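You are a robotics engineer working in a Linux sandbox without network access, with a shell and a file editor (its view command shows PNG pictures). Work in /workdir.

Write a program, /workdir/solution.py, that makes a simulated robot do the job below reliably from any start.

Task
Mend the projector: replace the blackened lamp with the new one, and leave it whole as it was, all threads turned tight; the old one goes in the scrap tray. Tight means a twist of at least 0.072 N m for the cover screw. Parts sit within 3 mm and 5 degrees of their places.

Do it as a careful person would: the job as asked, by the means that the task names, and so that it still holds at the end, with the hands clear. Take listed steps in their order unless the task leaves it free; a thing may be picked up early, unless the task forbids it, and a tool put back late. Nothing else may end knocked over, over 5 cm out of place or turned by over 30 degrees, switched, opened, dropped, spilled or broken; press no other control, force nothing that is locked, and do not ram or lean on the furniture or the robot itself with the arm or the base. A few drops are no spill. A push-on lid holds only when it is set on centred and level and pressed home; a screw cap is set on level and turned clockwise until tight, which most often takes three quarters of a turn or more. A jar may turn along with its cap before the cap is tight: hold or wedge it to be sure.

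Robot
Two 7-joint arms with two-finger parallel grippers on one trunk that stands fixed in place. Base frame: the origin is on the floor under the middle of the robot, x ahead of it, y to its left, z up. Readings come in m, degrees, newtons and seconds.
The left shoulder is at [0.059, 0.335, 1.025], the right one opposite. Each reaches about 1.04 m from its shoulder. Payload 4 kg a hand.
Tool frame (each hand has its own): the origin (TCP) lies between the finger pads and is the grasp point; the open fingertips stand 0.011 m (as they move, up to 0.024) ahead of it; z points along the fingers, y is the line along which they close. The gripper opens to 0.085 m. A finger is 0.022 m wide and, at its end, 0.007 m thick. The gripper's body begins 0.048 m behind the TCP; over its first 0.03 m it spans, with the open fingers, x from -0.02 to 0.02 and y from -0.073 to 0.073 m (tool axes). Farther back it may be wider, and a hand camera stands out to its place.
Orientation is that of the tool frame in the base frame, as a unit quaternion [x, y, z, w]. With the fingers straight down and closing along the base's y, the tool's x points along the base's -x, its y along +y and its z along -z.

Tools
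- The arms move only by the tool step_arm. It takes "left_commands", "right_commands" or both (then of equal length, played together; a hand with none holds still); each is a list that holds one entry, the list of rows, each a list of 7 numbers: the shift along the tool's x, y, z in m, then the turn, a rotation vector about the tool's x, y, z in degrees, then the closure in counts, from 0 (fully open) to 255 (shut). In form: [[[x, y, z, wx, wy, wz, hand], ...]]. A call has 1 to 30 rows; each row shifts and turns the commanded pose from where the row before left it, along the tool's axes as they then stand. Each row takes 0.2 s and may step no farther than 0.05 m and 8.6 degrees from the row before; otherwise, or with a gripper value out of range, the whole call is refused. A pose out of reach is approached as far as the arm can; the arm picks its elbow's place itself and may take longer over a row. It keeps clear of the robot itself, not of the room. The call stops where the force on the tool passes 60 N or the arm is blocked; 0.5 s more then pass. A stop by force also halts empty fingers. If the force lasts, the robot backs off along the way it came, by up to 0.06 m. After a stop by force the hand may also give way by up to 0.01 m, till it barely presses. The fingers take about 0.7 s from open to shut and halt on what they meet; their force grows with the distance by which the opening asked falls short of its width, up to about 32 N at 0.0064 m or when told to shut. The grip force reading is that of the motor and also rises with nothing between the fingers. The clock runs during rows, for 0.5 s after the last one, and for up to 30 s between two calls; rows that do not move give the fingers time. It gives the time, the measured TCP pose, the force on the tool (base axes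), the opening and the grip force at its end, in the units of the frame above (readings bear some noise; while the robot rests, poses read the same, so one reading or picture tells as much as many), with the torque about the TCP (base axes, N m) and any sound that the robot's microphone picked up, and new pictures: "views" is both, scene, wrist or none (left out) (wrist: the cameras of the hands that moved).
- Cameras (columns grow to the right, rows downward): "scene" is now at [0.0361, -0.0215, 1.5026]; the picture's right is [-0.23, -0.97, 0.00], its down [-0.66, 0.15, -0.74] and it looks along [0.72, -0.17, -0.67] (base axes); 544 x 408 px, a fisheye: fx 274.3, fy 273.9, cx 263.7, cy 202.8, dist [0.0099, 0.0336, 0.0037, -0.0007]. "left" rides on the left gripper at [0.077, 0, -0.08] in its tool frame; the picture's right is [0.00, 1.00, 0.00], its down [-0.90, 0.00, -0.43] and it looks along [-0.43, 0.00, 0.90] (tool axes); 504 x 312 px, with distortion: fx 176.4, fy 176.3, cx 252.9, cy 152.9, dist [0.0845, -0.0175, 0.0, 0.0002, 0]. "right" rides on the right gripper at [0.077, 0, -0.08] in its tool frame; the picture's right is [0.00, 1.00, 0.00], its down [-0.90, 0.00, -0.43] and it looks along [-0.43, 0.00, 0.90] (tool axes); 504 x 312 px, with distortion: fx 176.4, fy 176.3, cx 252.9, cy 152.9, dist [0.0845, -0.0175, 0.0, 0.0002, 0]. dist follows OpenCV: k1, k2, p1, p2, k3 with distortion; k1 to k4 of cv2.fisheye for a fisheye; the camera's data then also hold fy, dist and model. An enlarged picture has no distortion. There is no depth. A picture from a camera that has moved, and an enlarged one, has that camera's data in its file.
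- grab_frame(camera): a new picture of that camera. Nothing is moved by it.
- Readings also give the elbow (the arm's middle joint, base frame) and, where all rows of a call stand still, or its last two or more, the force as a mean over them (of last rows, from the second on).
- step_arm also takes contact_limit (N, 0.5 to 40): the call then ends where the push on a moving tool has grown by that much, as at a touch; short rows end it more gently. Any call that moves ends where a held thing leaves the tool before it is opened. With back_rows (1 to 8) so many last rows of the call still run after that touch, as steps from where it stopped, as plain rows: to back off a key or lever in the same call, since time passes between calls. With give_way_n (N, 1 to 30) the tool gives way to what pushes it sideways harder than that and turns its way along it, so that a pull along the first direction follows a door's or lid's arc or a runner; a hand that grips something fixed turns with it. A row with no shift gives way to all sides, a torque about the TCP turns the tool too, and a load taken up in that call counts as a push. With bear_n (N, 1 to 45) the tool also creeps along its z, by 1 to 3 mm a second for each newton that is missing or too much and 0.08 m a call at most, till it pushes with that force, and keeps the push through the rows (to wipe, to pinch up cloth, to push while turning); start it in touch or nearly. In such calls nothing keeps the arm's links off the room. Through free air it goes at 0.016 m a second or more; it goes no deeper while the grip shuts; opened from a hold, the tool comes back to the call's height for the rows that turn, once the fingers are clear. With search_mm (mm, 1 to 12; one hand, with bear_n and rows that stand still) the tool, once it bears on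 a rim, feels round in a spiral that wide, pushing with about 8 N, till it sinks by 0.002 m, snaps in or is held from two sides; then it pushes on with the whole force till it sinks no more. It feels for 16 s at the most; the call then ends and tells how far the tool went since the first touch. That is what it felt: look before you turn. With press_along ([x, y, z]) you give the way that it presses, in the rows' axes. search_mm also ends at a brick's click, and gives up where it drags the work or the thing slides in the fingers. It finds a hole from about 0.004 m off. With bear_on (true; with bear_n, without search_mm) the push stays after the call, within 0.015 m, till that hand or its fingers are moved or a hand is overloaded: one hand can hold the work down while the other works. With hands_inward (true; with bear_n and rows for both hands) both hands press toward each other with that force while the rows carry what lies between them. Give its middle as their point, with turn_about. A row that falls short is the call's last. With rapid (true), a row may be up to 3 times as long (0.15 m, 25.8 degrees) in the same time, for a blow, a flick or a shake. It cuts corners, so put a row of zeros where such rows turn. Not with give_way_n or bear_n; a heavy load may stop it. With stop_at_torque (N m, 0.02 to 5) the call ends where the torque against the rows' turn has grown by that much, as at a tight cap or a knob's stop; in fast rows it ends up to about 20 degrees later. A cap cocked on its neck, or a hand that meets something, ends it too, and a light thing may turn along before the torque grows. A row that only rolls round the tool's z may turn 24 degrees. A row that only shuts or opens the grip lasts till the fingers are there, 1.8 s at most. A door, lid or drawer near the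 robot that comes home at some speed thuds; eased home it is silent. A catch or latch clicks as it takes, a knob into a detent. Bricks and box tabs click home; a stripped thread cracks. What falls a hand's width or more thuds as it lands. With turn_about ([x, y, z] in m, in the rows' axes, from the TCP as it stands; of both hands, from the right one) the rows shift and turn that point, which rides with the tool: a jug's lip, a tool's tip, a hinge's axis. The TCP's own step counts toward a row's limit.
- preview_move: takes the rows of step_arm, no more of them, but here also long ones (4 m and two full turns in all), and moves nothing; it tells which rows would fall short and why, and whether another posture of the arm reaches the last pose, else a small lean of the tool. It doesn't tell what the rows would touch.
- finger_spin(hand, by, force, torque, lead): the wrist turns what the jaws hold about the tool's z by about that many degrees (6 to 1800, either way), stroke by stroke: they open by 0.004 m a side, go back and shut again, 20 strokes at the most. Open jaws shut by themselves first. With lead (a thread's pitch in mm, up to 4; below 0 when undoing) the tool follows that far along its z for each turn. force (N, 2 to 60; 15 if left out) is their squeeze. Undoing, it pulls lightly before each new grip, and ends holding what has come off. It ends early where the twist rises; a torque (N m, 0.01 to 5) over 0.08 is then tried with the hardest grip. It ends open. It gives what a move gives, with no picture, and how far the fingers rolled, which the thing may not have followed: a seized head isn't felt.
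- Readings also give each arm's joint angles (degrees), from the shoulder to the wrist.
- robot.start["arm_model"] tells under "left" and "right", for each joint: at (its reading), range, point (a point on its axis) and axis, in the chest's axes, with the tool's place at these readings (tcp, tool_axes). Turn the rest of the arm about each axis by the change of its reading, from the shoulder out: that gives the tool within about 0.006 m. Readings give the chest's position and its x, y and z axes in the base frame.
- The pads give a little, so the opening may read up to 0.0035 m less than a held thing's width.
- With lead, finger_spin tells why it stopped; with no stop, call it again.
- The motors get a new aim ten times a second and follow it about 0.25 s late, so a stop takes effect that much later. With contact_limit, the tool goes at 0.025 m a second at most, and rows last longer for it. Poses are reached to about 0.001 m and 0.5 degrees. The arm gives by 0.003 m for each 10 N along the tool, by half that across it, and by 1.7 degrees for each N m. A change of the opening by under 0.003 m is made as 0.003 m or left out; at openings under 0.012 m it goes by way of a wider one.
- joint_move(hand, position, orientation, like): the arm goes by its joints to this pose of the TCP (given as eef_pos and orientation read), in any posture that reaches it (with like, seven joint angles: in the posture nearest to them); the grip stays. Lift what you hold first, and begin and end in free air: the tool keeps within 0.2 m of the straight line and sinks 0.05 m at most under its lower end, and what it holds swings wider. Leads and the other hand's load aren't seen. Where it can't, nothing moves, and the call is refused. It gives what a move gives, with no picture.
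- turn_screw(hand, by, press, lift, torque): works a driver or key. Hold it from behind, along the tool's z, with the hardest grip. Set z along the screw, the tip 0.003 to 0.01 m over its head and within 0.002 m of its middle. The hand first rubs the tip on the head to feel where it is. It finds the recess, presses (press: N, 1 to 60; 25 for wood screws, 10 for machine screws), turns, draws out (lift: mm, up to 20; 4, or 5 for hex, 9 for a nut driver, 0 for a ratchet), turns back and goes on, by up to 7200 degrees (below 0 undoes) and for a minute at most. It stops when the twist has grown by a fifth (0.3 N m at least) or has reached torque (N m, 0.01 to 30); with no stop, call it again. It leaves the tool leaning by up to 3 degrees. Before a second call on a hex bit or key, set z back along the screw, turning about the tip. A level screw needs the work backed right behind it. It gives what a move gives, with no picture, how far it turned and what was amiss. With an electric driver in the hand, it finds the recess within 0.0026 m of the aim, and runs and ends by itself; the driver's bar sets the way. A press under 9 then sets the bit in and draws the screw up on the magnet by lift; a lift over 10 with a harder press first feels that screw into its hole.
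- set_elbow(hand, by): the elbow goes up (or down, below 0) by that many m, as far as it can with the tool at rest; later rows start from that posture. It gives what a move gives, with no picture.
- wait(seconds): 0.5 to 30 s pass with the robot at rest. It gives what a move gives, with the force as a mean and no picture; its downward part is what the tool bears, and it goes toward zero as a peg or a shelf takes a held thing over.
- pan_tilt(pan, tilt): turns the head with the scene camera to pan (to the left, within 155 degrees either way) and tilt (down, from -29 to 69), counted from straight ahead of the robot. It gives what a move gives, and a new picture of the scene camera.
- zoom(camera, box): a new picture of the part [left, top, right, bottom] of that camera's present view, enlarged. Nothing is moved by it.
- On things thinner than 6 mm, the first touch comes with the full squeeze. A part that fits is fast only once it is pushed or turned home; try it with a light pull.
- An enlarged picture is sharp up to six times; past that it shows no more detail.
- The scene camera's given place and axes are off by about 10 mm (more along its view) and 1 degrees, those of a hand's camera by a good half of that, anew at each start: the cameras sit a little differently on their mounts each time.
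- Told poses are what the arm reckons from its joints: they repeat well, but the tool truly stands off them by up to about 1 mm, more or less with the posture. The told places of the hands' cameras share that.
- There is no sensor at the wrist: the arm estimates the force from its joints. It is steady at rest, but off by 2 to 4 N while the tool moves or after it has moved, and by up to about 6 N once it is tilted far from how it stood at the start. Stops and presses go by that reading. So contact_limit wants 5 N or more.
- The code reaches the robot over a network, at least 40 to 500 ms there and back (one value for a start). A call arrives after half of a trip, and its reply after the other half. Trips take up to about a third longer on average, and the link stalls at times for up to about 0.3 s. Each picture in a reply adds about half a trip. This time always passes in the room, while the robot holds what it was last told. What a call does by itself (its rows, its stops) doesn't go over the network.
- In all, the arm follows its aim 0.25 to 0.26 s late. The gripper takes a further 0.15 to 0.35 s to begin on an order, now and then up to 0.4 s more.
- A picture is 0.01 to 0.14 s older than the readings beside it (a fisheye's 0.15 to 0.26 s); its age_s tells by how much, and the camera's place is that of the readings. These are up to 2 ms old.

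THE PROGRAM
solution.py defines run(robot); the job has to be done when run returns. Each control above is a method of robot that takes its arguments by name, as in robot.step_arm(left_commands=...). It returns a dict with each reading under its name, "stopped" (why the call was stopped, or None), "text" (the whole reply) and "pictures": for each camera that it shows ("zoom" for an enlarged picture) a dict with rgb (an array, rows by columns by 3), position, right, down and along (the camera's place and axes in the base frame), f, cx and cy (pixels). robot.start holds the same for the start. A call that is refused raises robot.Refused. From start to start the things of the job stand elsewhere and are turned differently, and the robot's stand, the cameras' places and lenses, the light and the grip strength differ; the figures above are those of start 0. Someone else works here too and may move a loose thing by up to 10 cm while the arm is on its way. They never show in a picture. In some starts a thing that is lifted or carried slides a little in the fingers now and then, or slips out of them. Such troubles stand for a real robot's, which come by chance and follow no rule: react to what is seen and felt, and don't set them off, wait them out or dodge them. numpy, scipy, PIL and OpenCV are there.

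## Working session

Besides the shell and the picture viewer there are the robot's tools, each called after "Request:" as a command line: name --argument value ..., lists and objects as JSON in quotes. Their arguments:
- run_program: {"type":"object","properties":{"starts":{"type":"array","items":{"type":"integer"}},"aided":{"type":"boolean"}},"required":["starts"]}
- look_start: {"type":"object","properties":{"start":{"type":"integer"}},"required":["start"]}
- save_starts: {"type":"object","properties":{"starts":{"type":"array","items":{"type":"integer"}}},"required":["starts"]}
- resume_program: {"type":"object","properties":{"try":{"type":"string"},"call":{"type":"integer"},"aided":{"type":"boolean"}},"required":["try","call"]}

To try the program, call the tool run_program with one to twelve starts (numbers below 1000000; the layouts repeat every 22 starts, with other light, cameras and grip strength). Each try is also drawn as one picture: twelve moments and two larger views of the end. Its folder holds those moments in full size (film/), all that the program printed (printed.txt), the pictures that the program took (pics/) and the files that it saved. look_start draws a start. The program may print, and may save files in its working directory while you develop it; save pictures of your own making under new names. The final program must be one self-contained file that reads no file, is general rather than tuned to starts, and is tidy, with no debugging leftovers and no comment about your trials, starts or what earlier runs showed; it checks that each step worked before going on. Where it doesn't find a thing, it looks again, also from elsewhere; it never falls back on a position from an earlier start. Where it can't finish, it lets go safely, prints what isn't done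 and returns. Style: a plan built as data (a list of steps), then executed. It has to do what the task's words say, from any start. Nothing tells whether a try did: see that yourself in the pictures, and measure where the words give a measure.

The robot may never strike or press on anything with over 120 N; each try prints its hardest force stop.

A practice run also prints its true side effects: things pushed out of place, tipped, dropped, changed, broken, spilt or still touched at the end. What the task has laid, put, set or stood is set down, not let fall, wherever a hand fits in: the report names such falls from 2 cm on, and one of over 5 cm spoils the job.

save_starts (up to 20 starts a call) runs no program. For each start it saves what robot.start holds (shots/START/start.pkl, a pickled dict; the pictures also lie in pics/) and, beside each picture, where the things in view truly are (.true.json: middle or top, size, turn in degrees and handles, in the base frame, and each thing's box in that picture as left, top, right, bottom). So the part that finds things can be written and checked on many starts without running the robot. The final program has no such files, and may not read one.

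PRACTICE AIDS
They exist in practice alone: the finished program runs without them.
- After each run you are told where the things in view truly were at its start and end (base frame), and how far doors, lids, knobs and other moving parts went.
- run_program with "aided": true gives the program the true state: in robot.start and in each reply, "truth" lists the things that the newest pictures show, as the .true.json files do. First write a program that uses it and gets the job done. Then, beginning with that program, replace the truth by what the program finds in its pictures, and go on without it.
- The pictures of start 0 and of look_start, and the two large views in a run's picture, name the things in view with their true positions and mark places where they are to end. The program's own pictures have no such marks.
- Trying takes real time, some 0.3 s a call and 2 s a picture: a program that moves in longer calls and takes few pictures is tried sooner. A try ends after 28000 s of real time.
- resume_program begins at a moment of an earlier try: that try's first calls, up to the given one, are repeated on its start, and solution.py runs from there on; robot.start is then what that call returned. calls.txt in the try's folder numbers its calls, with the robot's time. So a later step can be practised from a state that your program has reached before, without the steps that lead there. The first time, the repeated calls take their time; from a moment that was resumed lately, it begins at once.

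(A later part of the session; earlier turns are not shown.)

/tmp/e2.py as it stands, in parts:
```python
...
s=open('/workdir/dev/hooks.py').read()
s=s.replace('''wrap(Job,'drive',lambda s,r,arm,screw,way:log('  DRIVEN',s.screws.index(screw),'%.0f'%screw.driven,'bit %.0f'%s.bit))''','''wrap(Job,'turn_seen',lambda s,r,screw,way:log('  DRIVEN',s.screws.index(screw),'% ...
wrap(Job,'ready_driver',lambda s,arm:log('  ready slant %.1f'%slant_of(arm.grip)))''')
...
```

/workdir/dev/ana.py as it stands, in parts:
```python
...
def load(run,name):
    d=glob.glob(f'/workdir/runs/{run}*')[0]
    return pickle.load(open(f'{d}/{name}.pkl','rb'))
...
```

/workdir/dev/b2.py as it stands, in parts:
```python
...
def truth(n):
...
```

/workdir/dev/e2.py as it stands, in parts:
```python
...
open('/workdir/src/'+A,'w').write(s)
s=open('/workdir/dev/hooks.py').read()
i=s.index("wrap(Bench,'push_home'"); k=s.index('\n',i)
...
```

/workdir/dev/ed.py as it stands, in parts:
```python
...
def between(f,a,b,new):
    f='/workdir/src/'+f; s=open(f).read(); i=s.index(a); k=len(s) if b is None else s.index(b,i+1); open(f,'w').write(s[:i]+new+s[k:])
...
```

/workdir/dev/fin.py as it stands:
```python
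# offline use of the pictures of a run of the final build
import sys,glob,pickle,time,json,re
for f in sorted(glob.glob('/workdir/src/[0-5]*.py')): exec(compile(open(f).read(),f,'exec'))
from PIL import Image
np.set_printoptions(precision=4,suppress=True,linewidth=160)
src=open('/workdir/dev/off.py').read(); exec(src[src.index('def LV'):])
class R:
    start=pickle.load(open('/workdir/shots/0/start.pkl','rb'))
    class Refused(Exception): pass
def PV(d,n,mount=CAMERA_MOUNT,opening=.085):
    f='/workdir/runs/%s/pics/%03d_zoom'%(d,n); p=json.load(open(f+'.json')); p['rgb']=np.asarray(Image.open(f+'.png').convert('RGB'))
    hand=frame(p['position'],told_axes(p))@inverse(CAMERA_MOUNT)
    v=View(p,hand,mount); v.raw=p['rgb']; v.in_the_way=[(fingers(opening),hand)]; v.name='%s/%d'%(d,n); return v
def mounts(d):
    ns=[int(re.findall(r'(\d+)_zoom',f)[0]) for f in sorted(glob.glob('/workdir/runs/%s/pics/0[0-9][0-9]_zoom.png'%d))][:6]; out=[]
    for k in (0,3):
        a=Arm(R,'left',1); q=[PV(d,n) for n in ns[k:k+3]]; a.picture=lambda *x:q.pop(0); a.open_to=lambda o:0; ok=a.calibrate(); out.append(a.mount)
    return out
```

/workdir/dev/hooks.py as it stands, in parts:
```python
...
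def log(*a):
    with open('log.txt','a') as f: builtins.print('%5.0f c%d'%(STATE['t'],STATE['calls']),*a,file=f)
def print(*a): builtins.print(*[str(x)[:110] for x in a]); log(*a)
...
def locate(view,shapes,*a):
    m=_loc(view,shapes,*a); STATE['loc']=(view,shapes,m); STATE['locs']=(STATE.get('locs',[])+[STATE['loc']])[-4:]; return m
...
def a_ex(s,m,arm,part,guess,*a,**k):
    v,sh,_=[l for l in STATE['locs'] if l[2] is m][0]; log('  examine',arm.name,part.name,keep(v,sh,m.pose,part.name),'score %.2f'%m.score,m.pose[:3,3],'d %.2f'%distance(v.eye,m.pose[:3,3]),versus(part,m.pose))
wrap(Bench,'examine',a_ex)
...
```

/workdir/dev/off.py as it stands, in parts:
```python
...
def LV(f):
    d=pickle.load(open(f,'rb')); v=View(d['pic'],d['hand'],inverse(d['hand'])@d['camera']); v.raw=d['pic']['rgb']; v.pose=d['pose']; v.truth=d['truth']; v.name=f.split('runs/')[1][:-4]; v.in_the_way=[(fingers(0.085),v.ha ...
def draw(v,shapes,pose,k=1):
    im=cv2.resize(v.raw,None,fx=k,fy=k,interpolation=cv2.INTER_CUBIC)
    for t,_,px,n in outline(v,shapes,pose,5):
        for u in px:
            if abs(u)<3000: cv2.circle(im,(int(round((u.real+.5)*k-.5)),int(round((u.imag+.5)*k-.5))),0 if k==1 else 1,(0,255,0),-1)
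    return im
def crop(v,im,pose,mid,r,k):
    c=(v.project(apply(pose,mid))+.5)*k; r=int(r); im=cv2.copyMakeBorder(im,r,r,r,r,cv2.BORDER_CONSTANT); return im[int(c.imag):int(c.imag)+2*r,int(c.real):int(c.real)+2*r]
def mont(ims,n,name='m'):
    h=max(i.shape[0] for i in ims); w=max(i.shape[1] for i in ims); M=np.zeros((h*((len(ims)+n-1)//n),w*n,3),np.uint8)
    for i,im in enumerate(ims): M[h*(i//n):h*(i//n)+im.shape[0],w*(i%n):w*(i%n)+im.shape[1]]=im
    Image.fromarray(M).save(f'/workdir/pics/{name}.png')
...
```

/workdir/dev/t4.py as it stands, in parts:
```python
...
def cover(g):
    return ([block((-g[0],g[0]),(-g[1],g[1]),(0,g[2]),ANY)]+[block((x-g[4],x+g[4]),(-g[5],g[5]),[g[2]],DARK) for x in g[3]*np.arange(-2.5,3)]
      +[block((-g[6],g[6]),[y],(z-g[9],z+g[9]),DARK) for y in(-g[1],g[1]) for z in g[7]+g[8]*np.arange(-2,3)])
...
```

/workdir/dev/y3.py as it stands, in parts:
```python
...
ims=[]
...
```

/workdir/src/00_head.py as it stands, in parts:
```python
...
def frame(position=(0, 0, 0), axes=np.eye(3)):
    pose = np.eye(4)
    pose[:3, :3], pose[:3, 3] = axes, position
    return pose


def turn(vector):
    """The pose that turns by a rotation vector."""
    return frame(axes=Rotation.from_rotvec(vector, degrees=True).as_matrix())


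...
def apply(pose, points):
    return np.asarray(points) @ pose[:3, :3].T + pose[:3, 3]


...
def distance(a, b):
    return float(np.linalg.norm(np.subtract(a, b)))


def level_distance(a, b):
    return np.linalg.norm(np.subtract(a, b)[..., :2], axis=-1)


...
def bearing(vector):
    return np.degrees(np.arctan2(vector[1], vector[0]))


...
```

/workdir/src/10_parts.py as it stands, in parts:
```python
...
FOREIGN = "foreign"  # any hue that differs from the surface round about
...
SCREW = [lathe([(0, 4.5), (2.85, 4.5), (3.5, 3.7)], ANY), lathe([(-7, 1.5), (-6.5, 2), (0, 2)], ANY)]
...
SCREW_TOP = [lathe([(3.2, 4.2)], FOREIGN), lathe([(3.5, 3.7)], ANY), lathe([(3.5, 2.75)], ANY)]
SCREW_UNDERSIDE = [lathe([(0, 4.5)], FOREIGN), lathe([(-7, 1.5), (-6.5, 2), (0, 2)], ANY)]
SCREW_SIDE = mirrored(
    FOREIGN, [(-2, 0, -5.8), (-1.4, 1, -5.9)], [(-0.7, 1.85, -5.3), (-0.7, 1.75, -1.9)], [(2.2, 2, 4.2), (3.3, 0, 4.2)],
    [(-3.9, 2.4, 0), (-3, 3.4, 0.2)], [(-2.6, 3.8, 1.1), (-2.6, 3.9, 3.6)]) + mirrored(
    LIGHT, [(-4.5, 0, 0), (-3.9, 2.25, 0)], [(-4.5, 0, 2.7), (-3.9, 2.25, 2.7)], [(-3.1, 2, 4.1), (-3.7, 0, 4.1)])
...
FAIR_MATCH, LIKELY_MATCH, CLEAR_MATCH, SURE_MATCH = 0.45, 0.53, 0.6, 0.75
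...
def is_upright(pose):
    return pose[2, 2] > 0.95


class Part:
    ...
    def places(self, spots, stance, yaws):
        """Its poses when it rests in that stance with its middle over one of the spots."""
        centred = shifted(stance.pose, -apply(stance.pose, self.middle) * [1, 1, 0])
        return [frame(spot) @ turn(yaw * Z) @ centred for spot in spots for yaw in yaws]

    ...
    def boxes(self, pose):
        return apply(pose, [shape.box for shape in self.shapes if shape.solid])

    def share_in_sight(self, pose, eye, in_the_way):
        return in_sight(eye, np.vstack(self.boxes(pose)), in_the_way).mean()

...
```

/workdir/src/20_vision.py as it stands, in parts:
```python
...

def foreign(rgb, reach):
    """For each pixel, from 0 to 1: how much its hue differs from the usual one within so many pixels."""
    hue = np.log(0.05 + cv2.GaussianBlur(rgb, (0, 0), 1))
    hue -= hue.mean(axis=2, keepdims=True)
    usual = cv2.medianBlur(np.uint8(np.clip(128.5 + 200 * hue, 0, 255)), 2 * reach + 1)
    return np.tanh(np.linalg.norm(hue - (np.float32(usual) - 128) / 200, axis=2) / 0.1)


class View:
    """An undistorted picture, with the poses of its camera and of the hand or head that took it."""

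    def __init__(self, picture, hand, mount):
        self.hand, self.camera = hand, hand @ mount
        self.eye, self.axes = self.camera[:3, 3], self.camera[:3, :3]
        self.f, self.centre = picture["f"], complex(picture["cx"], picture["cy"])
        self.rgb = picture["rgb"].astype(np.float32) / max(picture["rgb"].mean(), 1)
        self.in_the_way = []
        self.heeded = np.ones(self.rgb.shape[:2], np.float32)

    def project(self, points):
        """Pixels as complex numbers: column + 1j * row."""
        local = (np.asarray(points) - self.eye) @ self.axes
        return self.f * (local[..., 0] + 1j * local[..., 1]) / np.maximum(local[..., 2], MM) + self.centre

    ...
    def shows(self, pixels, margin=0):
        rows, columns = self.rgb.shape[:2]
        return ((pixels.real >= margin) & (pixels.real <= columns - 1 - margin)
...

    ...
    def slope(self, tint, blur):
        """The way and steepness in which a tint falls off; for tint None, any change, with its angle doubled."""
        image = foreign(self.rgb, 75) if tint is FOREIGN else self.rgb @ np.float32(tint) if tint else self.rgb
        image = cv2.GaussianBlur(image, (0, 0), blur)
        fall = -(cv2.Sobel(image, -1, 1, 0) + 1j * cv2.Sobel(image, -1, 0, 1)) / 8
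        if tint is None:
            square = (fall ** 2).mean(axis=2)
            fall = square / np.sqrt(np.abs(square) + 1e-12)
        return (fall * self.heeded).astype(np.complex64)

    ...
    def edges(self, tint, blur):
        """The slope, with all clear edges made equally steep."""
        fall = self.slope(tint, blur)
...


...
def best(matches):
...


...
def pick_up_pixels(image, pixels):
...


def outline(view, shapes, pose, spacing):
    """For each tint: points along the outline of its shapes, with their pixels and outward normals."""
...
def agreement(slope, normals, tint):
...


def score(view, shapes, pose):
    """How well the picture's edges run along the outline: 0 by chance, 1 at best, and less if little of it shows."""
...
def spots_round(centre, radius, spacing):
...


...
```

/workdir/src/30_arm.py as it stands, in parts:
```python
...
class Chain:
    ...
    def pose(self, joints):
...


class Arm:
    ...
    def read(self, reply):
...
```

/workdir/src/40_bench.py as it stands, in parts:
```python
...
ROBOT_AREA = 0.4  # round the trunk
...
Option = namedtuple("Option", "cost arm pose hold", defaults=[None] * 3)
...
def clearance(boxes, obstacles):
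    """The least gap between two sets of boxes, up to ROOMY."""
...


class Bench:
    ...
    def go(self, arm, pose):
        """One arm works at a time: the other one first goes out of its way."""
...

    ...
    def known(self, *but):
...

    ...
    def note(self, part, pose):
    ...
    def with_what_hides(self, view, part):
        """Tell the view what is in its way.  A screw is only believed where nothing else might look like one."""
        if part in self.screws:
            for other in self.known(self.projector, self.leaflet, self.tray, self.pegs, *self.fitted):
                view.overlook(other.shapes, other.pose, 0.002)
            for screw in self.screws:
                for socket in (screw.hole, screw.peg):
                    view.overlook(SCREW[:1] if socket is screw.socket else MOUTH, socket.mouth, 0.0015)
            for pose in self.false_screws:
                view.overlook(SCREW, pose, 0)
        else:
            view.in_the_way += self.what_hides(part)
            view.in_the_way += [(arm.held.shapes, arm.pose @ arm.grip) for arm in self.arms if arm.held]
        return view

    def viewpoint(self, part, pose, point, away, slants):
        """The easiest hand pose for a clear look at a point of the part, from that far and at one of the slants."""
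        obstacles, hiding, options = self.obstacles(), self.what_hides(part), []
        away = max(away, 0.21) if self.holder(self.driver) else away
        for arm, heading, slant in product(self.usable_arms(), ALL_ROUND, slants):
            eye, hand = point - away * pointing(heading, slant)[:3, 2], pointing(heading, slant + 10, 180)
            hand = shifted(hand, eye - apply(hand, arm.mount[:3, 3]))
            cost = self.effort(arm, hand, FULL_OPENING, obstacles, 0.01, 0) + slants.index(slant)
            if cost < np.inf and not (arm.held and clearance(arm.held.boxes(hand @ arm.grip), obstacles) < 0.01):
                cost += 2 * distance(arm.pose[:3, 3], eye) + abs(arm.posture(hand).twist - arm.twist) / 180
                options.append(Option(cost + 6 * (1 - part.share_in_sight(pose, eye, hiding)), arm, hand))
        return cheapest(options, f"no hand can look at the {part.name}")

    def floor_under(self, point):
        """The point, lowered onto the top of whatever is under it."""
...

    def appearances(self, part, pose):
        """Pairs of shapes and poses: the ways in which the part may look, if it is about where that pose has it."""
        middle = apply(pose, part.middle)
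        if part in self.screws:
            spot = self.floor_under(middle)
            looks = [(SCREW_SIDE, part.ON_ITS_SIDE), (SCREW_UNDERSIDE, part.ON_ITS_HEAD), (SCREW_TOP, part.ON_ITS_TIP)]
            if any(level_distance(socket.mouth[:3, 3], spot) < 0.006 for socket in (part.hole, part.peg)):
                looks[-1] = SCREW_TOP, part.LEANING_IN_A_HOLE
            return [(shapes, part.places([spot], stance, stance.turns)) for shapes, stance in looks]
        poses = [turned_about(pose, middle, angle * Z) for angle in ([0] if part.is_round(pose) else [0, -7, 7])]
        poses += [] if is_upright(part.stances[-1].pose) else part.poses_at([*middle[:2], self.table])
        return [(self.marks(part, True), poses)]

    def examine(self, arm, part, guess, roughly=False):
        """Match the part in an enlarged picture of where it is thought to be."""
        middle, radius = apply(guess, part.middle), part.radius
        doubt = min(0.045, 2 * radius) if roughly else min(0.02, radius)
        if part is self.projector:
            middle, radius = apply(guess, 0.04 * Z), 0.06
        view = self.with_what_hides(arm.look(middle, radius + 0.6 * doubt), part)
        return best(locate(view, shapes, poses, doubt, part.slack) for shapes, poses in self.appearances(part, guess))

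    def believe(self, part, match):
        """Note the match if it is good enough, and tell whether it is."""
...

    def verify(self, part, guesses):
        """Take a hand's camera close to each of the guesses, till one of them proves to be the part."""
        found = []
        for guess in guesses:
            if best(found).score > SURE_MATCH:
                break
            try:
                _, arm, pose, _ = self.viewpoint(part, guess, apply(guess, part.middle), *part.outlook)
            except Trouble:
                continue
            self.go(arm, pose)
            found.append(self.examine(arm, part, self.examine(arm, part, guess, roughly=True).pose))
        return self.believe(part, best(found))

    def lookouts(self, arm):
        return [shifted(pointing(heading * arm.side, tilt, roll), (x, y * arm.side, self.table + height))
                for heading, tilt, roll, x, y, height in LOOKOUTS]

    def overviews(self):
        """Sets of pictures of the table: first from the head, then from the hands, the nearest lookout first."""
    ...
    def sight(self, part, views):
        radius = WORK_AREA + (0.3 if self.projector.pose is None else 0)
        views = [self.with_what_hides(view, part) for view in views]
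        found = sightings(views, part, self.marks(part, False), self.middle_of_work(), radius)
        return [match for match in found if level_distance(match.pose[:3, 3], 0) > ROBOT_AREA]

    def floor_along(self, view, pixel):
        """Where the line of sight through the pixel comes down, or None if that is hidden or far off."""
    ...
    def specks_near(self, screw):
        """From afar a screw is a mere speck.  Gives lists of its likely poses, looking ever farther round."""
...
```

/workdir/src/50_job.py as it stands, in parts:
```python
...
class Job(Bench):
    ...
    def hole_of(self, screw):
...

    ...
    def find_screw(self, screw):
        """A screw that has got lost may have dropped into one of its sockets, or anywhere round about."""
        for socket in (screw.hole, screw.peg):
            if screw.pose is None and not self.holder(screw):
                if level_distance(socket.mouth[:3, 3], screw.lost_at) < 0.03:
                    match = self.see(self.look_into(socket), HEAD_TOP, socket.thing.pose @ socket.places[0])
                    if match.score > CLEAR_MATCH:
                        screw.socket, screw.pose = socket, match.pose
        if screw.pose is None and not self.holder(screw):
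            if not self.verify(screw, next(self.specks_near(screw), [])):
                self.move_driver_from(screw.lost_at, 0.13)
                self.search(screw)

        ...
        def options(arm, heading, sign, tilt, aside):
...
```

View /workdir/pics/m.png

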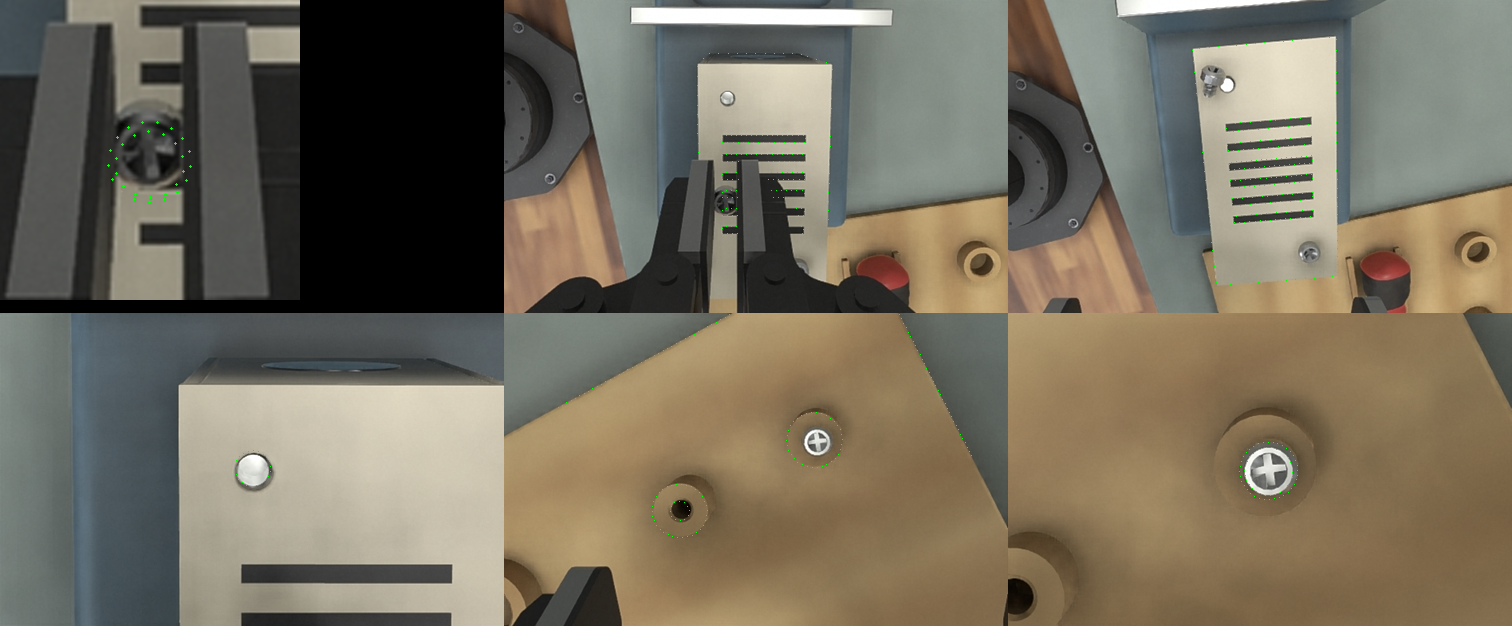

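```bash
cd /workdir && cat > /tmp/t5.py <<'E'
exec(open('/workdir/dev/fin.py').read())
d='078_start207'; M=mounts(d); job=Job(R); ims=[]
job.fitted=[job.new_lamp]; job.note(job.projector,frame([.562,.070,.8072])@turn(-107*Z)); sh=job.shield; sh.pose=None; job.cover.pose=None
for n,a,g in [(539,0,(.57,.33)),(624,0,(.57,.33)),(659,0,(.545,.25)),(660,0,(.545,.25)),(662,0,(.545,.25)),(663,0,(.545,.25)),(688,1,(.67,-.07)),(689,1,(.67,-.07)),(1563,1,(.67,-.08)),(1569,1,(.67,-.08)),(1570,1,(.67,-.08)),(1618,1,(.67,-.08))]:
    v=job.with_what_hides(PV(d,n,M[a]),sh); G=frame([*g,.744])
    (shapes,ps),=job.appearances(sh,G); m=locate(v,shapes,ps,.045,sh.slack)
    det=[('%s %d %.2f'%('D' if t else 'A',len(px),agreement(pick_up_pixels(v.edges(t,1.2),px),nn,t).mean())) for t,_,px,nn in outline(v,shapes,m.pose,3)]
    print(n,'%.2f'%m.score,m.pose[:3,3],is_upright(m.pose),det); ims.append(draw(v,shapes,m.pose))
mont(ims,3)
E
python3 /tmp/t5.py; python3 - <<'E'
import json,glob,re,numpy as np
fs=sorted(glob.glob('/workdir/runs/078_start207/pics/*_zoom.json'),key=lambda f:int(re.findall(r'(\d+)_zoom',f)[0]))
last=None
for f in fs:
    n=int(re.findall(r'(\d+)_zoom',f)[0]); j=json.load(open(f))
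    if 1650<n<1800 and np.round(j['position'],2).tolist()!=last:
        p=np.array(j['position']); a=np.array(j['along']); 
        ray=a+np.array(j['right'])*(252-j['cx'])/j['f']+np.array(j['down'])*(156-j['cy'])/j['f']
        print(n,p.round(3),round(j['f']),(p+ray*(0.775-p[2])/ray[2]).round(2)[:2])
    last=np.round(j['position'],2).tolist()
E
```

```text
539 0.87 [0.5658 0.3347 0.738 ] True ['D 119 0.84', 'A 41 0.95']
624 0.84 [0.5655 0.3351 0.7377] True ['D 119 0.80', 'A 41 0.94']
659 0.63 [0.5441 0.252  0.7393] True ['D 123 0.54', 'A 45 0.89']
660 0.67 [0.5441 0.2518 0.7389] True ['D 123 0.58', 'A 45 0.90']
662 0.62 [0.5443 0.2516 0.7389] True ['D 124 0.52', 'A 46 0.87']
663 0.66 [0.5442 0.2516 0.7387] True ['D 124 0.56', 'A 46 0.91']
688 0.55 [ 0.6709 -0.0321  0.7603] False ['D 131 0.42', 'A 55 0.85']
689 0.47 [ 0.6737 -0.0323  0.7599] False ['D 130 0.29', 'A 54 0.69']
1563 0.36 [ 0.691  -0.0657  0.7632] False ['D 107 0.41', 'A 80 0.30']
1569 0.52 [ 0.6664 -0.0961  0.7597] False ['D 131 0.45', 'A 54 0.69']
1570 0.52 [ 0.6664 -0.0978  0.7606] False ['D 131 0.36', 'A 54 0.70']
1618 0.49 [ 0.6744 -0.0328  0.7626] False ['D 132 0.34', 'A 56 0.65']
1656 [0.504 0.379 1.007] 548 [0.54 0.25]
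1664 [ 0.667 -0.195  0.997] 548 [ 0.67 -0.07]
1667 [ 0.668 -0.216  0.998] 548 [ 0.67 -0.09]
1674 [0.619 0.074 1.196] 310 [0.83 0.22]
1684 [0.601 0.478 0.994] 551 [0.6 0.6]
1695 [ 0.667 -0.184  1.012] 545 [ 0.67 -0.05]
1702 [0.671 0.31  0.995] 551 [0.64 0.19]
1703 [0.671 0.31  0.995] 641 [0.61 0.23]
1708 [ 0.618 -0.075  1.197] 310 [0.64 0.18]
1719 [0.662 0.067 1.009] 551 [ 0.66 -0.07]
1722 [0.663 0.062 0.994] 548 [ 0.67 -0.06]
1727 [0.532 0.392 0.994] 548 [0.53 0.27]
1732 [0.578 0.192 0.976] 583 [0.54 0.25]
1744 [0.561 0.294 0.981] 380 [0.55 0.42]
1756 [0.562 0.294 0.974] 584 [0.56 0.36]
1758 [0.581 0.288 0.971] 579 [0.56 0.36]
1775 [0.564 0.102 1.058] 392 [0.57 0.06]
1777 [0.565 0.149 1.04 ] 380 [ 0.57 -0.03]
1787 [0.566 0.149 1.036] 391 [0.56 0.04]
1792 [0.598 0.676 0.97 ] 348 [0.57 0.6 ]
```

View /workdir/pics/m.png

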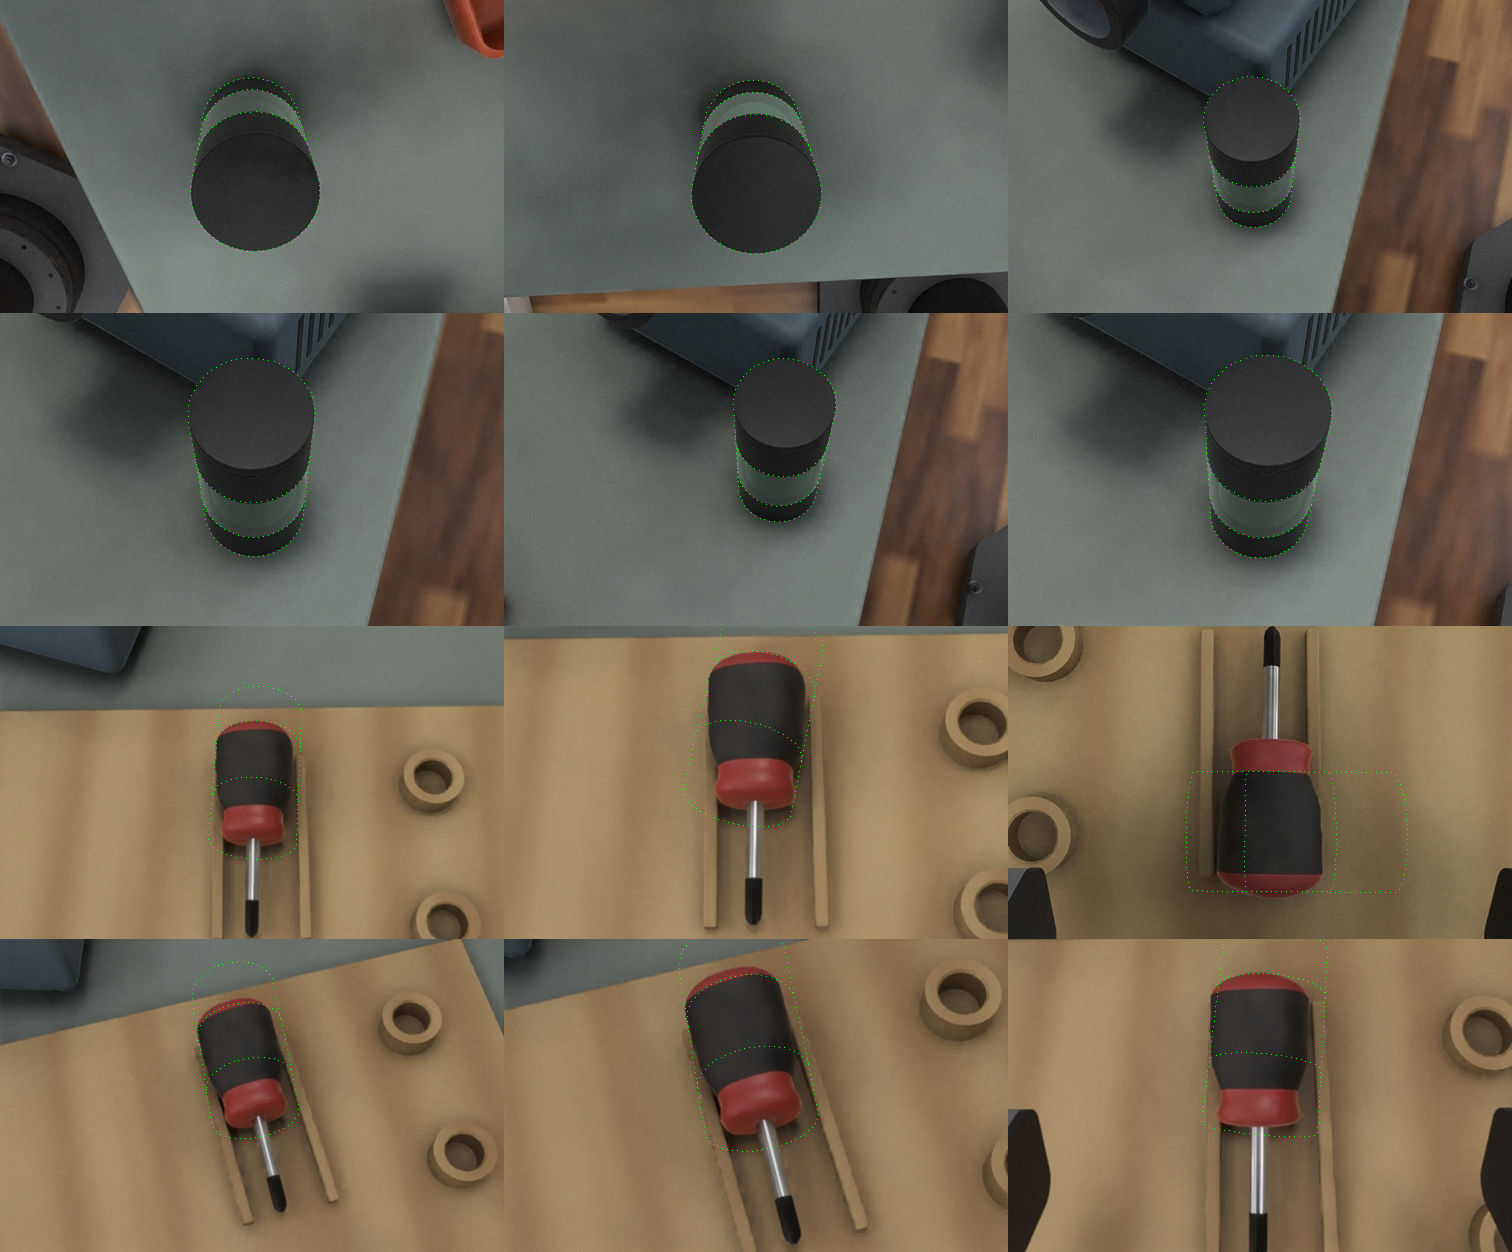

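```bash
cd /workdir && ls runs/*/v*_coverscrew.pkl | sed 's/\/v[0-9]*_.*//' | sort | uniq -c | awk '{printf "%s:%s ",$2,$1}'; echo; nproc; cat > /tmp/ev.py <<'E'
exec(open('/workdir/dev/fin.py').read())
from multiprocessing import Pool
cv2.setNumThreads(1)
old=foreign
def hue_of(rgb):
    hue = np.log(0.05 + cv2.GaussianBlur(rgb, (0, 0), 1)); return hue - hue.mean(axis=2, keepdims=True)
def new(rgb, reach, half=100, tol=0.04):
    hue=hue_of(rgb)
    usual = (np.float32(cv2.medianBlur(np.uint8(np.clip(128.5 + 200 * hue, 0, 255)), 2 * reach + 1))-128)/200
    r,c=np.array(rgb.shape[:2])//2
    some=hue[r-half:r+half:8,c-half:c+half:8].reshape(-1,3)
    alike=np.linalg.norm(some[:,None]-some,axis=2)<tol
    main=some[alike[alike.sum(axis=1).argmax()]].mean(axis=0)
    return np.tanh(np.minimum(np.linalg.norm(hue-usual,axis=2),np.linalg.norm(hue-main,axis=2))/0.1)
def only(rgb, reach, half=100, tol=0.04):
    hue=hue_of(rgb)
    r,c=np.array(rgb.shape[:2])//2
    some=hue[r-half:r+half:8,c-half:c+half:8].reshape(-1,3)
    alike=np.linalg.norm(some[:,None]-some,axis=2)<tol
    main=some[alike[alike.sum(axis=1).argmax()]].mean(axis=0)
    return np.tanh(np.linalg.norm(hue-main,axis=2)/0.1)
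job=Job(R); s=job.screws[0]
def one(f):
    global foreign
    v=LV(f)
    if v.pose is None: return None
    mid=apply(v.pose,s.middle); tr=[t for t in v.truth.get('cover screw',[]) if distance(t['centre'],mid)<.02]
    if any(t['tilt']<10 for t in tr): return None
    floor=min(apply(v.pose,sh.points)[:,2].min() for sh in SCREW); spot=np.array([*(tr[0]['centre'] if tr else mid)[:2],floor])
    if tr and not v.shows(v.project(np.array(tr[0]['centre'])),40): return None
    out=[]
    for fn in (old,new,only):
        foreign=fn; v=LV(f)
        m=best(locate(v,sh,s.places([spot+[.002,.002,0]],st,st.turns),.008,s.slack) for sh,st in [(SCREW_SIDE,s.ON_ITS_SIDE),(SCREW_UNDERSIDE,s.ON_ITS_HEAD),(SCREW_TOP,s.ON_ITS_TIP)])
        out.append((round(m.score,2),round(1000*float(level_distance(apply(m.pose,s.middle),spot)),1)))
    return f,bool(tr),round(floor,3),out
if __name__=='__main__':
    fs=sorted(glob.glob('/workdir/runs/0[67]*/v*_coverscrew.pkl')); rng=np.random.default_rng(0); print(len(fs))
    res=[r for r in Pool(int(sys.argv[1])).map(one,fs[::int(sys.argv[2])]) if r]; pickle.dump(res,open('/tmp/ev.pkl','wb'))
    for real in (True,False):
        A=np.array([r[3] for r in res if r[1]==real]); print(real,len(A))
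        for k in range(3): print('  ',np.percentile(A[:,k,0],[1,5,10,25,50,75,90,95,99]).round(2),'>0.53: %.2f'%(A[:,k,0]>.53).mean(),'within 2.5mm %.2f'%(A[:,k,1]<2.5).mean())
E
```

```text
runs/055_start19:220 runs/056_start19:198 runs/060_start19:22 runs/061_start19:19 runs/062_start19:55 runs/063_start11:100 runs/063_start4:49 runs/063_start6:14 runs/071_start5:7 runs/072_start10:32 runs/074_start106:353 runs/075_start106:3 runs/076_start115:6 runs/076_start116:599 runs/077_start116:67 
2
```

```bash
cd /workdir && time python3 /tmp/ev.py 2 3
```

```text
1326
True 23
   [0.44 0.46 0.62 0.7  0.77 0.84 0.92 0.92 0.93] >0.53: 0.91 within 2.5mm 0.91
   [0.42 0.48 0.6  0.69 0.77 0.86 0.92 0.92 0.93] >0.53: 0.91 within 2.5mm 0.91
   [0.47 0.52 0.61 0.68 0.76 0.88 0.92 0.92 0.93] >0.53: 0.91 within 2.5mm 0.91
False 409
   [0.17 0.25 0.27 0.32 0.37 0.44 0.51 0.55 0.61] >0.53: 0.07 within 2.5mm 0.65
   [0.16 0.22 0.25 0.31 0.37 0.44 0.5  0.55 0.61] >0.53: 0.07 within 2.5mm 0.56
   [0.14 0.19 0.22 0.25 0.32 0.39 0.45 0.5  0.58] >0.53: 0.03 within 2.5mm 0.27
real	3m53.375s
user	6m30.197s
sys	0m16.962s
```

```bash
cd /workdir && cat > /tmp/ev2.py <<'E'
__name__='x'; exec(open('/tmp/ev.py').read()); __name__='__main__'
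def real(f):
    d=pickle.load(open(f,'rb'))
    return d['pose'] is not None and any(t['tilt']>10 and distance(t['centre'],d['pose'][:3,3])<.02 for t in d['truth'].get('cover screw',[]))
fs=[f for f in sorted(glob.glob('/workdir/runs/0[5-7]*/v*_coverscrew.pkl')) if real(f)]; print(len(fs))
res=[r for r in map(one,fs) if r and r[1]]
A=np.array([r[3] for r in res])
for k in range(3): print('  ',np.percentile(A[:,k,0],[1,5,10,25,50,75,90,95,99]).round(2),'>0.53: %.2f'%(A[:,k,0]>.53).mean(),'within 2.5mm %.2f'%(A[:,k,1]<2.5).mean())
for r in res:
    if min(x[0] for x in r[3])<.58: print(r[0][14:],r[2],r[3])
E
python3 /tmp/ev2.py > /tmp/ev2.out &
cat > /tmp/t6.py <<'E'
__name__='x'; exec(open('/tmp/ev.py').read())
d='078_start209'; M=mounts(d); job=Job(R)
job.note(job.projector,frame([.608,.021,.8078])@turn(-100.47*Z)); job.note(job.pegs,frame([.671,-.204,.76])@turn(-92*Z)@frame([.0722,.085,0]))
s=job.screws[1]; s.socket=None; s.pose=None; ims=[]
for n,a in ((860,1),(953,0),(954,0),(1234,1),(1235,1),(1425,0),(1426,0),(1563,0),(1772,0),(2138,0),(2248,1),(2249,1)):
    out=[]
    for foreign in (old,new,only):
        v=job.with_what_hides(PV(d,n,M[a]),s); g=frame(job.hole_of(s)+[-.003,0,.004])
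        ms=[(locate(v,sh,ps,.0137,s.slack),sh) for sh,ps in job.appearances(s,g)]; m,sh=max(ms,key=lambda p:p[0].score); out.append(round(m.score,2))
    print(n,out,m.pose[:3,3],'%.0f'%bearing(m.pose[:3,2]))
    im=draw(v,sh,m.pose,2); fo=cv2.resize(np.uint8(255*foreign(v.rgb,75)*v.heeded),None,fx=2,fy=2)
    ims+= [crop(v,im,g,0*Z,120,2),crop(v,np.dstack([fo]*3),g,0*Z,120,2)]
mont(ims,6)
E
python3 /tmp/t6.py; wait; cat /tmp/ev2.out
```

```text
860 [0.45, 0.64, 0.69] [0.5945 0.0622 0.8883] 60
953 [0.45, 0.45, 0.31] [0.5995 0.069  0.8868] -137
954 [0.43, 0.4, 0.36] [0.5947 0.072  0.8883] 117
1234 [0.62, 0.42, 0.4] [0.5926 0.0701 0.8883] 59
1235 [0.5, 0.46, 0.38] [0.5927 0.07   0.8883] 59
1425 [0.52, 0.54, 0.32] [0.5938 0.071  0.8883] 65
1426 [0.51, 0.51, 0.35] [0.5948 0.0724 0.8883] 86
1563 [0.43, 0.53, 0.6] [0.5954 0.064  0.8883] 57
1772 [0.44, 0.61, 0.6] [0.5953 0.0638 0.8883] 55
2138 [0.51, 0.64, 0.64] [0.5956 0.0642 0.8883] 56
2248 [0.46, 0.46, 0.39] [0.597  0.0421 0.8868] -78
2249 [0.46, 0.47, 0.37] [0.5971 0.0421 0.8868] -89
76
   [0.4  0.44 0.59 0.69 0.76 0.88 0.92 0.93 0.94] >0.53: 0.92 within 2.5mm 0.89
   [0.38 0.46 0.57 0.68 0.76 0.89 0.92 0.93 0.94] >0.53: 0.91 within 2.5mm 0.89
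   [0.36 0.42 0.56 0.66 0.76 0.89 0.92 0.93 0.94] >0.53: 0.91 within 2.5mm 0.89
060_start19/v013_coverscrew.pkl 0.74 [(0.63, 1.0), (0.5, 1.4), (0.66, 1.1)]
063_start11/v133_coverscrew.pkl 0.884 [(0.59, 3.4), (0.59, 3.4), (0.37, 6.7)]
063_start11/v134_coverscrew.pkl 0.884 [(0.62, 3.4), (0.62, 3.4), (0.34, 6.9)]
076_start116/v199_coverscrew.pkl 0.748 [(0.42, 4.3), (0.39, 4.3), (0.37, 6.2)]
076_start116/v200_coverscrew.pkl 0.748 [(0.38, 6.2), (0.37, 2.7), (0.39, 2.7)]
076_start116/v500_coverscrew.pkl 0.748 [(0.4, 4.2), (0.45, 5.5), (0.43, 5.5)]
076_start116/v501_coverscrew.pkl 0.748 [(0.44, 9.4), (0.4, 9.4), (0.46, 5.3)]
076_start116/v662_coverscrew.pkl 0.748 [(0.44, 4.3), (0.47, 5.0), (0.51, 5.0)]
076_start116/v663_coverscrew.pkl 0.748 [(0.44, 4.2), (0.52, 4.6), (0.56, 4.8)]
077_start116/v054_coverscrew.pkl 0.74 [(0.56, 0.9), (0.56, 0.9), (0.56, 0.9)]
```

View /workdir/pics/m.png

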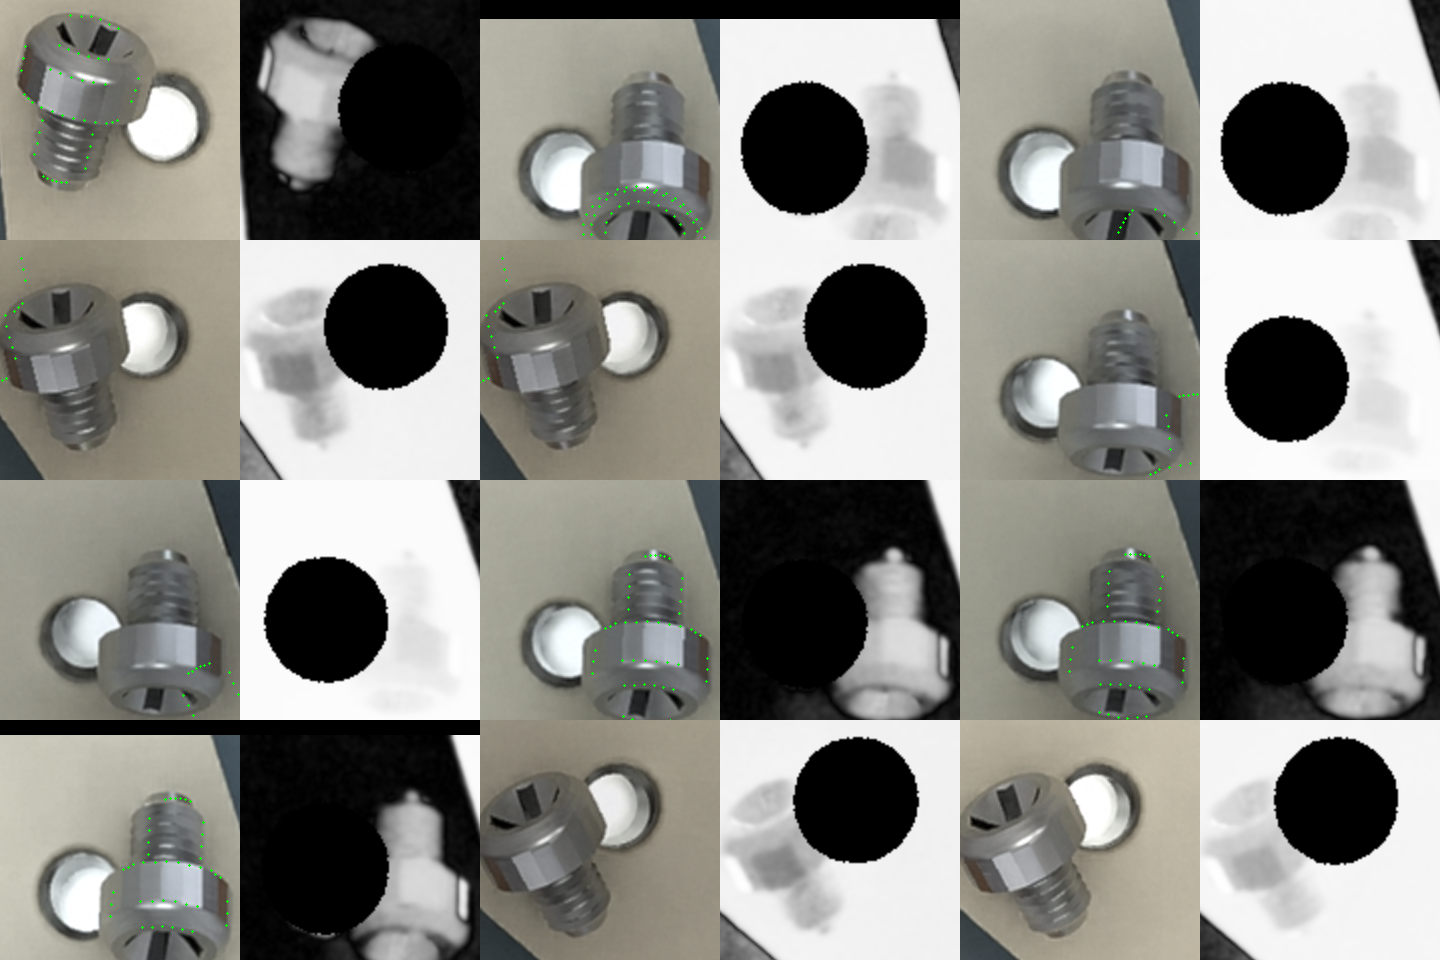

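```bash
cd /workdir && cp -r src src_old_078 && python3 - <<'E'
import sys; sys.path.insert(0,'/workdir/dev'); from ed import *
between(V,'def foreign(rgb, reach):','class View:','''def foreign(rgb, sample):
    """For each pixel, from 0 to 1: how much its hue differs from the usual one of the sampled pixels."""
    hue = np.log(0.05 + cv2.GaussianBlur(rgb, (0, 0), 1))
    hue -= hue.mean(axis=2, keepdims=True)
    usual = np.float32([np.median(pick_up_pixels(hue[..., channel], sample)) for channel in range(3)])
    return np.tanh(np.linalg.norm(hue - usual, axis=2) / 0.1)


''')
sub(V,'''        self.heeded = np.ones(self.rgb.shape[:2], np.float32)
''','''        self.heeded = np.ones(self.rgb.shape[:2], np.float32)
        self.ground = None  # pixels of the surface that a fallen screw lies on
''')
sub(V,'''        image = foreign(self.rgb, 75) if tint is FOREIGN else self.rgb @ np.float32(tint) if tint else self.rgb
''','''        if tint is FOREIGN:
            image = foreign(self.rgb, self.ground)
        else:
            image = self.rgb @ np.float32(tint) if tint else self.rgb
''')
sub(B,'''    def viewpoint(self, part, pose, point, away, slants):
        """The easiest hand pose for a clear look at a point of the part, from that far and at one of the slants."""
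''','''    def viewpoint(self, part, pose, point, away, slants, tried=()):
        """The easiest hand pose for a clear look at a point of the part, from that far and at one of the slants,
        and if possible from another side than the eyes that were tried."""
''')
sub(B,'''                options.append(Option(cost + 6 * (1 - part.share_in_sight(pose, eye, hiding)), arm, hand))
''','''                cost += 4 * sum(distance(eye, other) < away / 2 for other in tried)
                options.append(Option(cost + 6 * (1 - part.share_in_sight(pose, eye, hiding)), arm, hand))
''')
sub(B,'''    def appearances(self, part, pose):
''','''    def ground_in(self, view, point):
        """Pixels of the surface under the point, round about it."""
        floor = self.floor_under(point)
        spots = spots_round(floor, 0.015, 0.003).reshape(-1, 3)
        return view.project([spot for spot in spots if self.floor_under(spot)[2] == floor[2]])

    def is_mistaken(self, part, pose):
        """Whether the pose has a loose part where another one is known to be, which may look a little like it."""
        others = [other for other in self.known(part, *self.fitted) if other.holds and part.holds]
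        return any(clearance(part.boxes(pose), other.boxes(other.pose)) < -0.015 for other in others)

    def appearances(self, part, pose):
''')
sub(B,'''        return best(locate(view, shapes, poses, doubt, part.slack) for shapes, poses in self.appearances(part, guess))
''','''        if part in self.screws:
            view.ground = self.ground_in(view, middle)
        match = best(locate(view, shapes, poses, doubt, part.slack) for shapes, poses in self.appearances(part, guess))
        return match._replace(score=0) if self.is_mistaken(part, match.pose) else match
''')
between(B,'    def verify(self, part, guesses):','    def lookouts(self, arm):','''    def verify(self, part, guesses):
        """Take a hand's camera close to each of the guesses, till one of them proves to be the part.
        A near miss may be due to the background, so it is looked at from other sides too."""
        found = []
        for guess in guesses:
            eyes = []
            while len(eyes) < 3 and best(found).score <= SURE_MATCH:
                try:
                    _, arm, pose, _ = self.viewpoint(part, guess, apply(guess, part.middle), *part.outlook, eyes)
                except Trouble:
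                    break
                self.go(arm, pose)
                found.append(self.examine(arm, part, self.examine(arm, part, guess, roughly=True).pose))
                if not LIKELY_MATCH < found[-1].score <= part.least_match:
                    break
                guess, eyes = found[-1].pose, eyes + [apply(pose, arm.mount[:3, 3])]
        return self.believe(part, best(found))

''')
sub(B,'''        return [match for match in found if level_distance(match.pose[:3, 3], 0) > ROBOT_AREA]
''','''        return [match for match in found
                if level_distance(match.pose[:3, 3], 0) > ROBOT_AREA and not self.is_mistaken(part, match.pose)]
''')
sub(J,'''            if not self.verify(screw, next(self.specks_near(screw), [])):
''','''            below = screw.places([self.floor_under(screw.lost_at)], screw.ON_ITS_SIDE, [0])
            if not self.verify(screw, below + next(self.specks_near(screw), [])):
''')
s=open('/workdir/dev/hooks.py').read().replace("if l[2] is m][0]","if l[2].pose is m.pose][0]"); open('/workdir/dev/hooks.py','w').write(s)
E
awk 'length>120{print FILENAME": "FNR}' src/*.py; diff -r src_old_078 src | grep -c '^[<>]'
cat > /tmp/t7.py <<'E'
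exec(open('/workdir/dev/fin.py').read())
d='078_start209'; M=mounts(d); job=Job(R)
job.note(job.projector,frame([.608,.021,.8078])@turn(-100.47*Z)); job.note(job.pegs,frame([.671,-.204,.76])@turn(-92*Z)@frame([.0722,.085,0]))
s=job.screws[1]; s.socket=None; s.pose=None; ims=[]
class A:
    def look(a,*x): return v
for n,a in ((860,1),(953,0),(954,0),(1234,1),(1235,1),(1425,0),(1426,0),(1563,0),(1772,0),(2138,0),(2248,1),(2249,1)):
    v=PV(d,n,M[a]); g=s.places([job.floor_under(job.hole_of(s))],s.ON_ITS_SIDE,[0])[0]; t=time.time()
    m=job.examine(A(),s,g,True); t=time.time()-t; v=PV(d,n,M[a]); m2=job.examine(A(),s,m.pose)
    print(n,'%.2f %.2f'%(m.score,m2.score),m2.pose[:3,3],'%.0f'%bearing(m2.pose[:3,2]),'%.1fs'%t)
    ims+= [crop(v,draw(v,SCREW_SIDE,m2.pose,2),g,0*Z,140,2)]
mont(ims,6)
d='078_start207'; M=mounts(d); job=Job(R)
job.fitted=[job.new_lamp]; job.note(job.projector,frame([.562,.070,.8072])@turn(-107*Z)); sh=job.shield; sh.pose=None; job.cover.pose=None
v=PV(d,689,M[1]); m=job.examine(A(),job.driver,job.driver.places([[.667,-.094,.748]],job.driver.stances[0],[90])[0],True); print('driver',m.score); job.driver.pose=m.pose
for n,a,g in [(660,0,(.545,.25)),(688,1,(.67,-.07)),(689,1,(.67,-.07)),(1563,1,(.67,-.08)),(1569,1,(.67,-.08)),(1570,1,(.67,-.08)),(1618,1,(.67,-.08))]:
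    v=PV(d,n,M[a]); m=job.examine(A(),sh,frame([*g,.744]),True); v=job.with_what_hides(PV(d,n,M[a]),sh)
    print(n,'%.2f'%m.score,'raw %.2f'%score(v,sh.shapes,m.pose),m.pose[:3,3],'gap %.3f'%clearance(sh.boxes(m.pose),job.driver.boxes(job.driver.pose)))
E
python3 /tmp/t7.py
```

```text
64
860 0.69 0.69 [0.5945 0.0622 0.8883] 59 0.5s
953 0.66 0.66 [0.5955 0.0642 0.8883] 56 0.5s
954 0.64 0.64 [0.5955 0.0641 0.8883] 56 0.5s
1234 0.74 0.74 [0.594  0.0625 0.8883] 57 0.5s
1235 0.72 0.73 [0.594  0.0625 0.8883] 59 0.5s
1425 0.58 0.58 [0.5955 0.0638 0.8883] 59 0.4s
1426 0.60 0.60 [0.5955 0.0638 0.8883] 57 0.5s
1563 0.60 0.60 [0.5954 0.064  0.8883] 57 0.5s
1772 0.60 0.60 [0.5953 0.0638 0.8883] 55 0.5s
2138 0.64 0.64 [0.5956 0.0642 0.8883] 56 0.5s
2248 0.71 0.71 [0.5941 0.0627 0.8883] 58 0.4s
2249 0.74 0.73 [0.5941 0.0627 0.8883] 58 0.4s
driver 0.9486444981704738
660 0.67 raw 0.67 [0.5441 0.2518 0.7389] gap 0.020
688 0.00 raw 0.63 [ 0.6702 -0.0312  0.7588] gap -0.026
689 0.00 raw 0.45 [ 0.6763 -0.1161  0.762 ] gap -0.026
1563 0.00 raw 0.36 [ 0.6901 -0.0681  0.762 ] gap -0.024
1569 0.00 raw 0.53 [ 0.6736 -0.1175  0.7614] gap -0.026
1570 0.00 raw 0.46 [ 0.6686 -0.0809  0.7433] gap -0.024
1618 0.00 raw 0.44 [ 0.6709 -0.0801  0.7431] gap -0.024
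```

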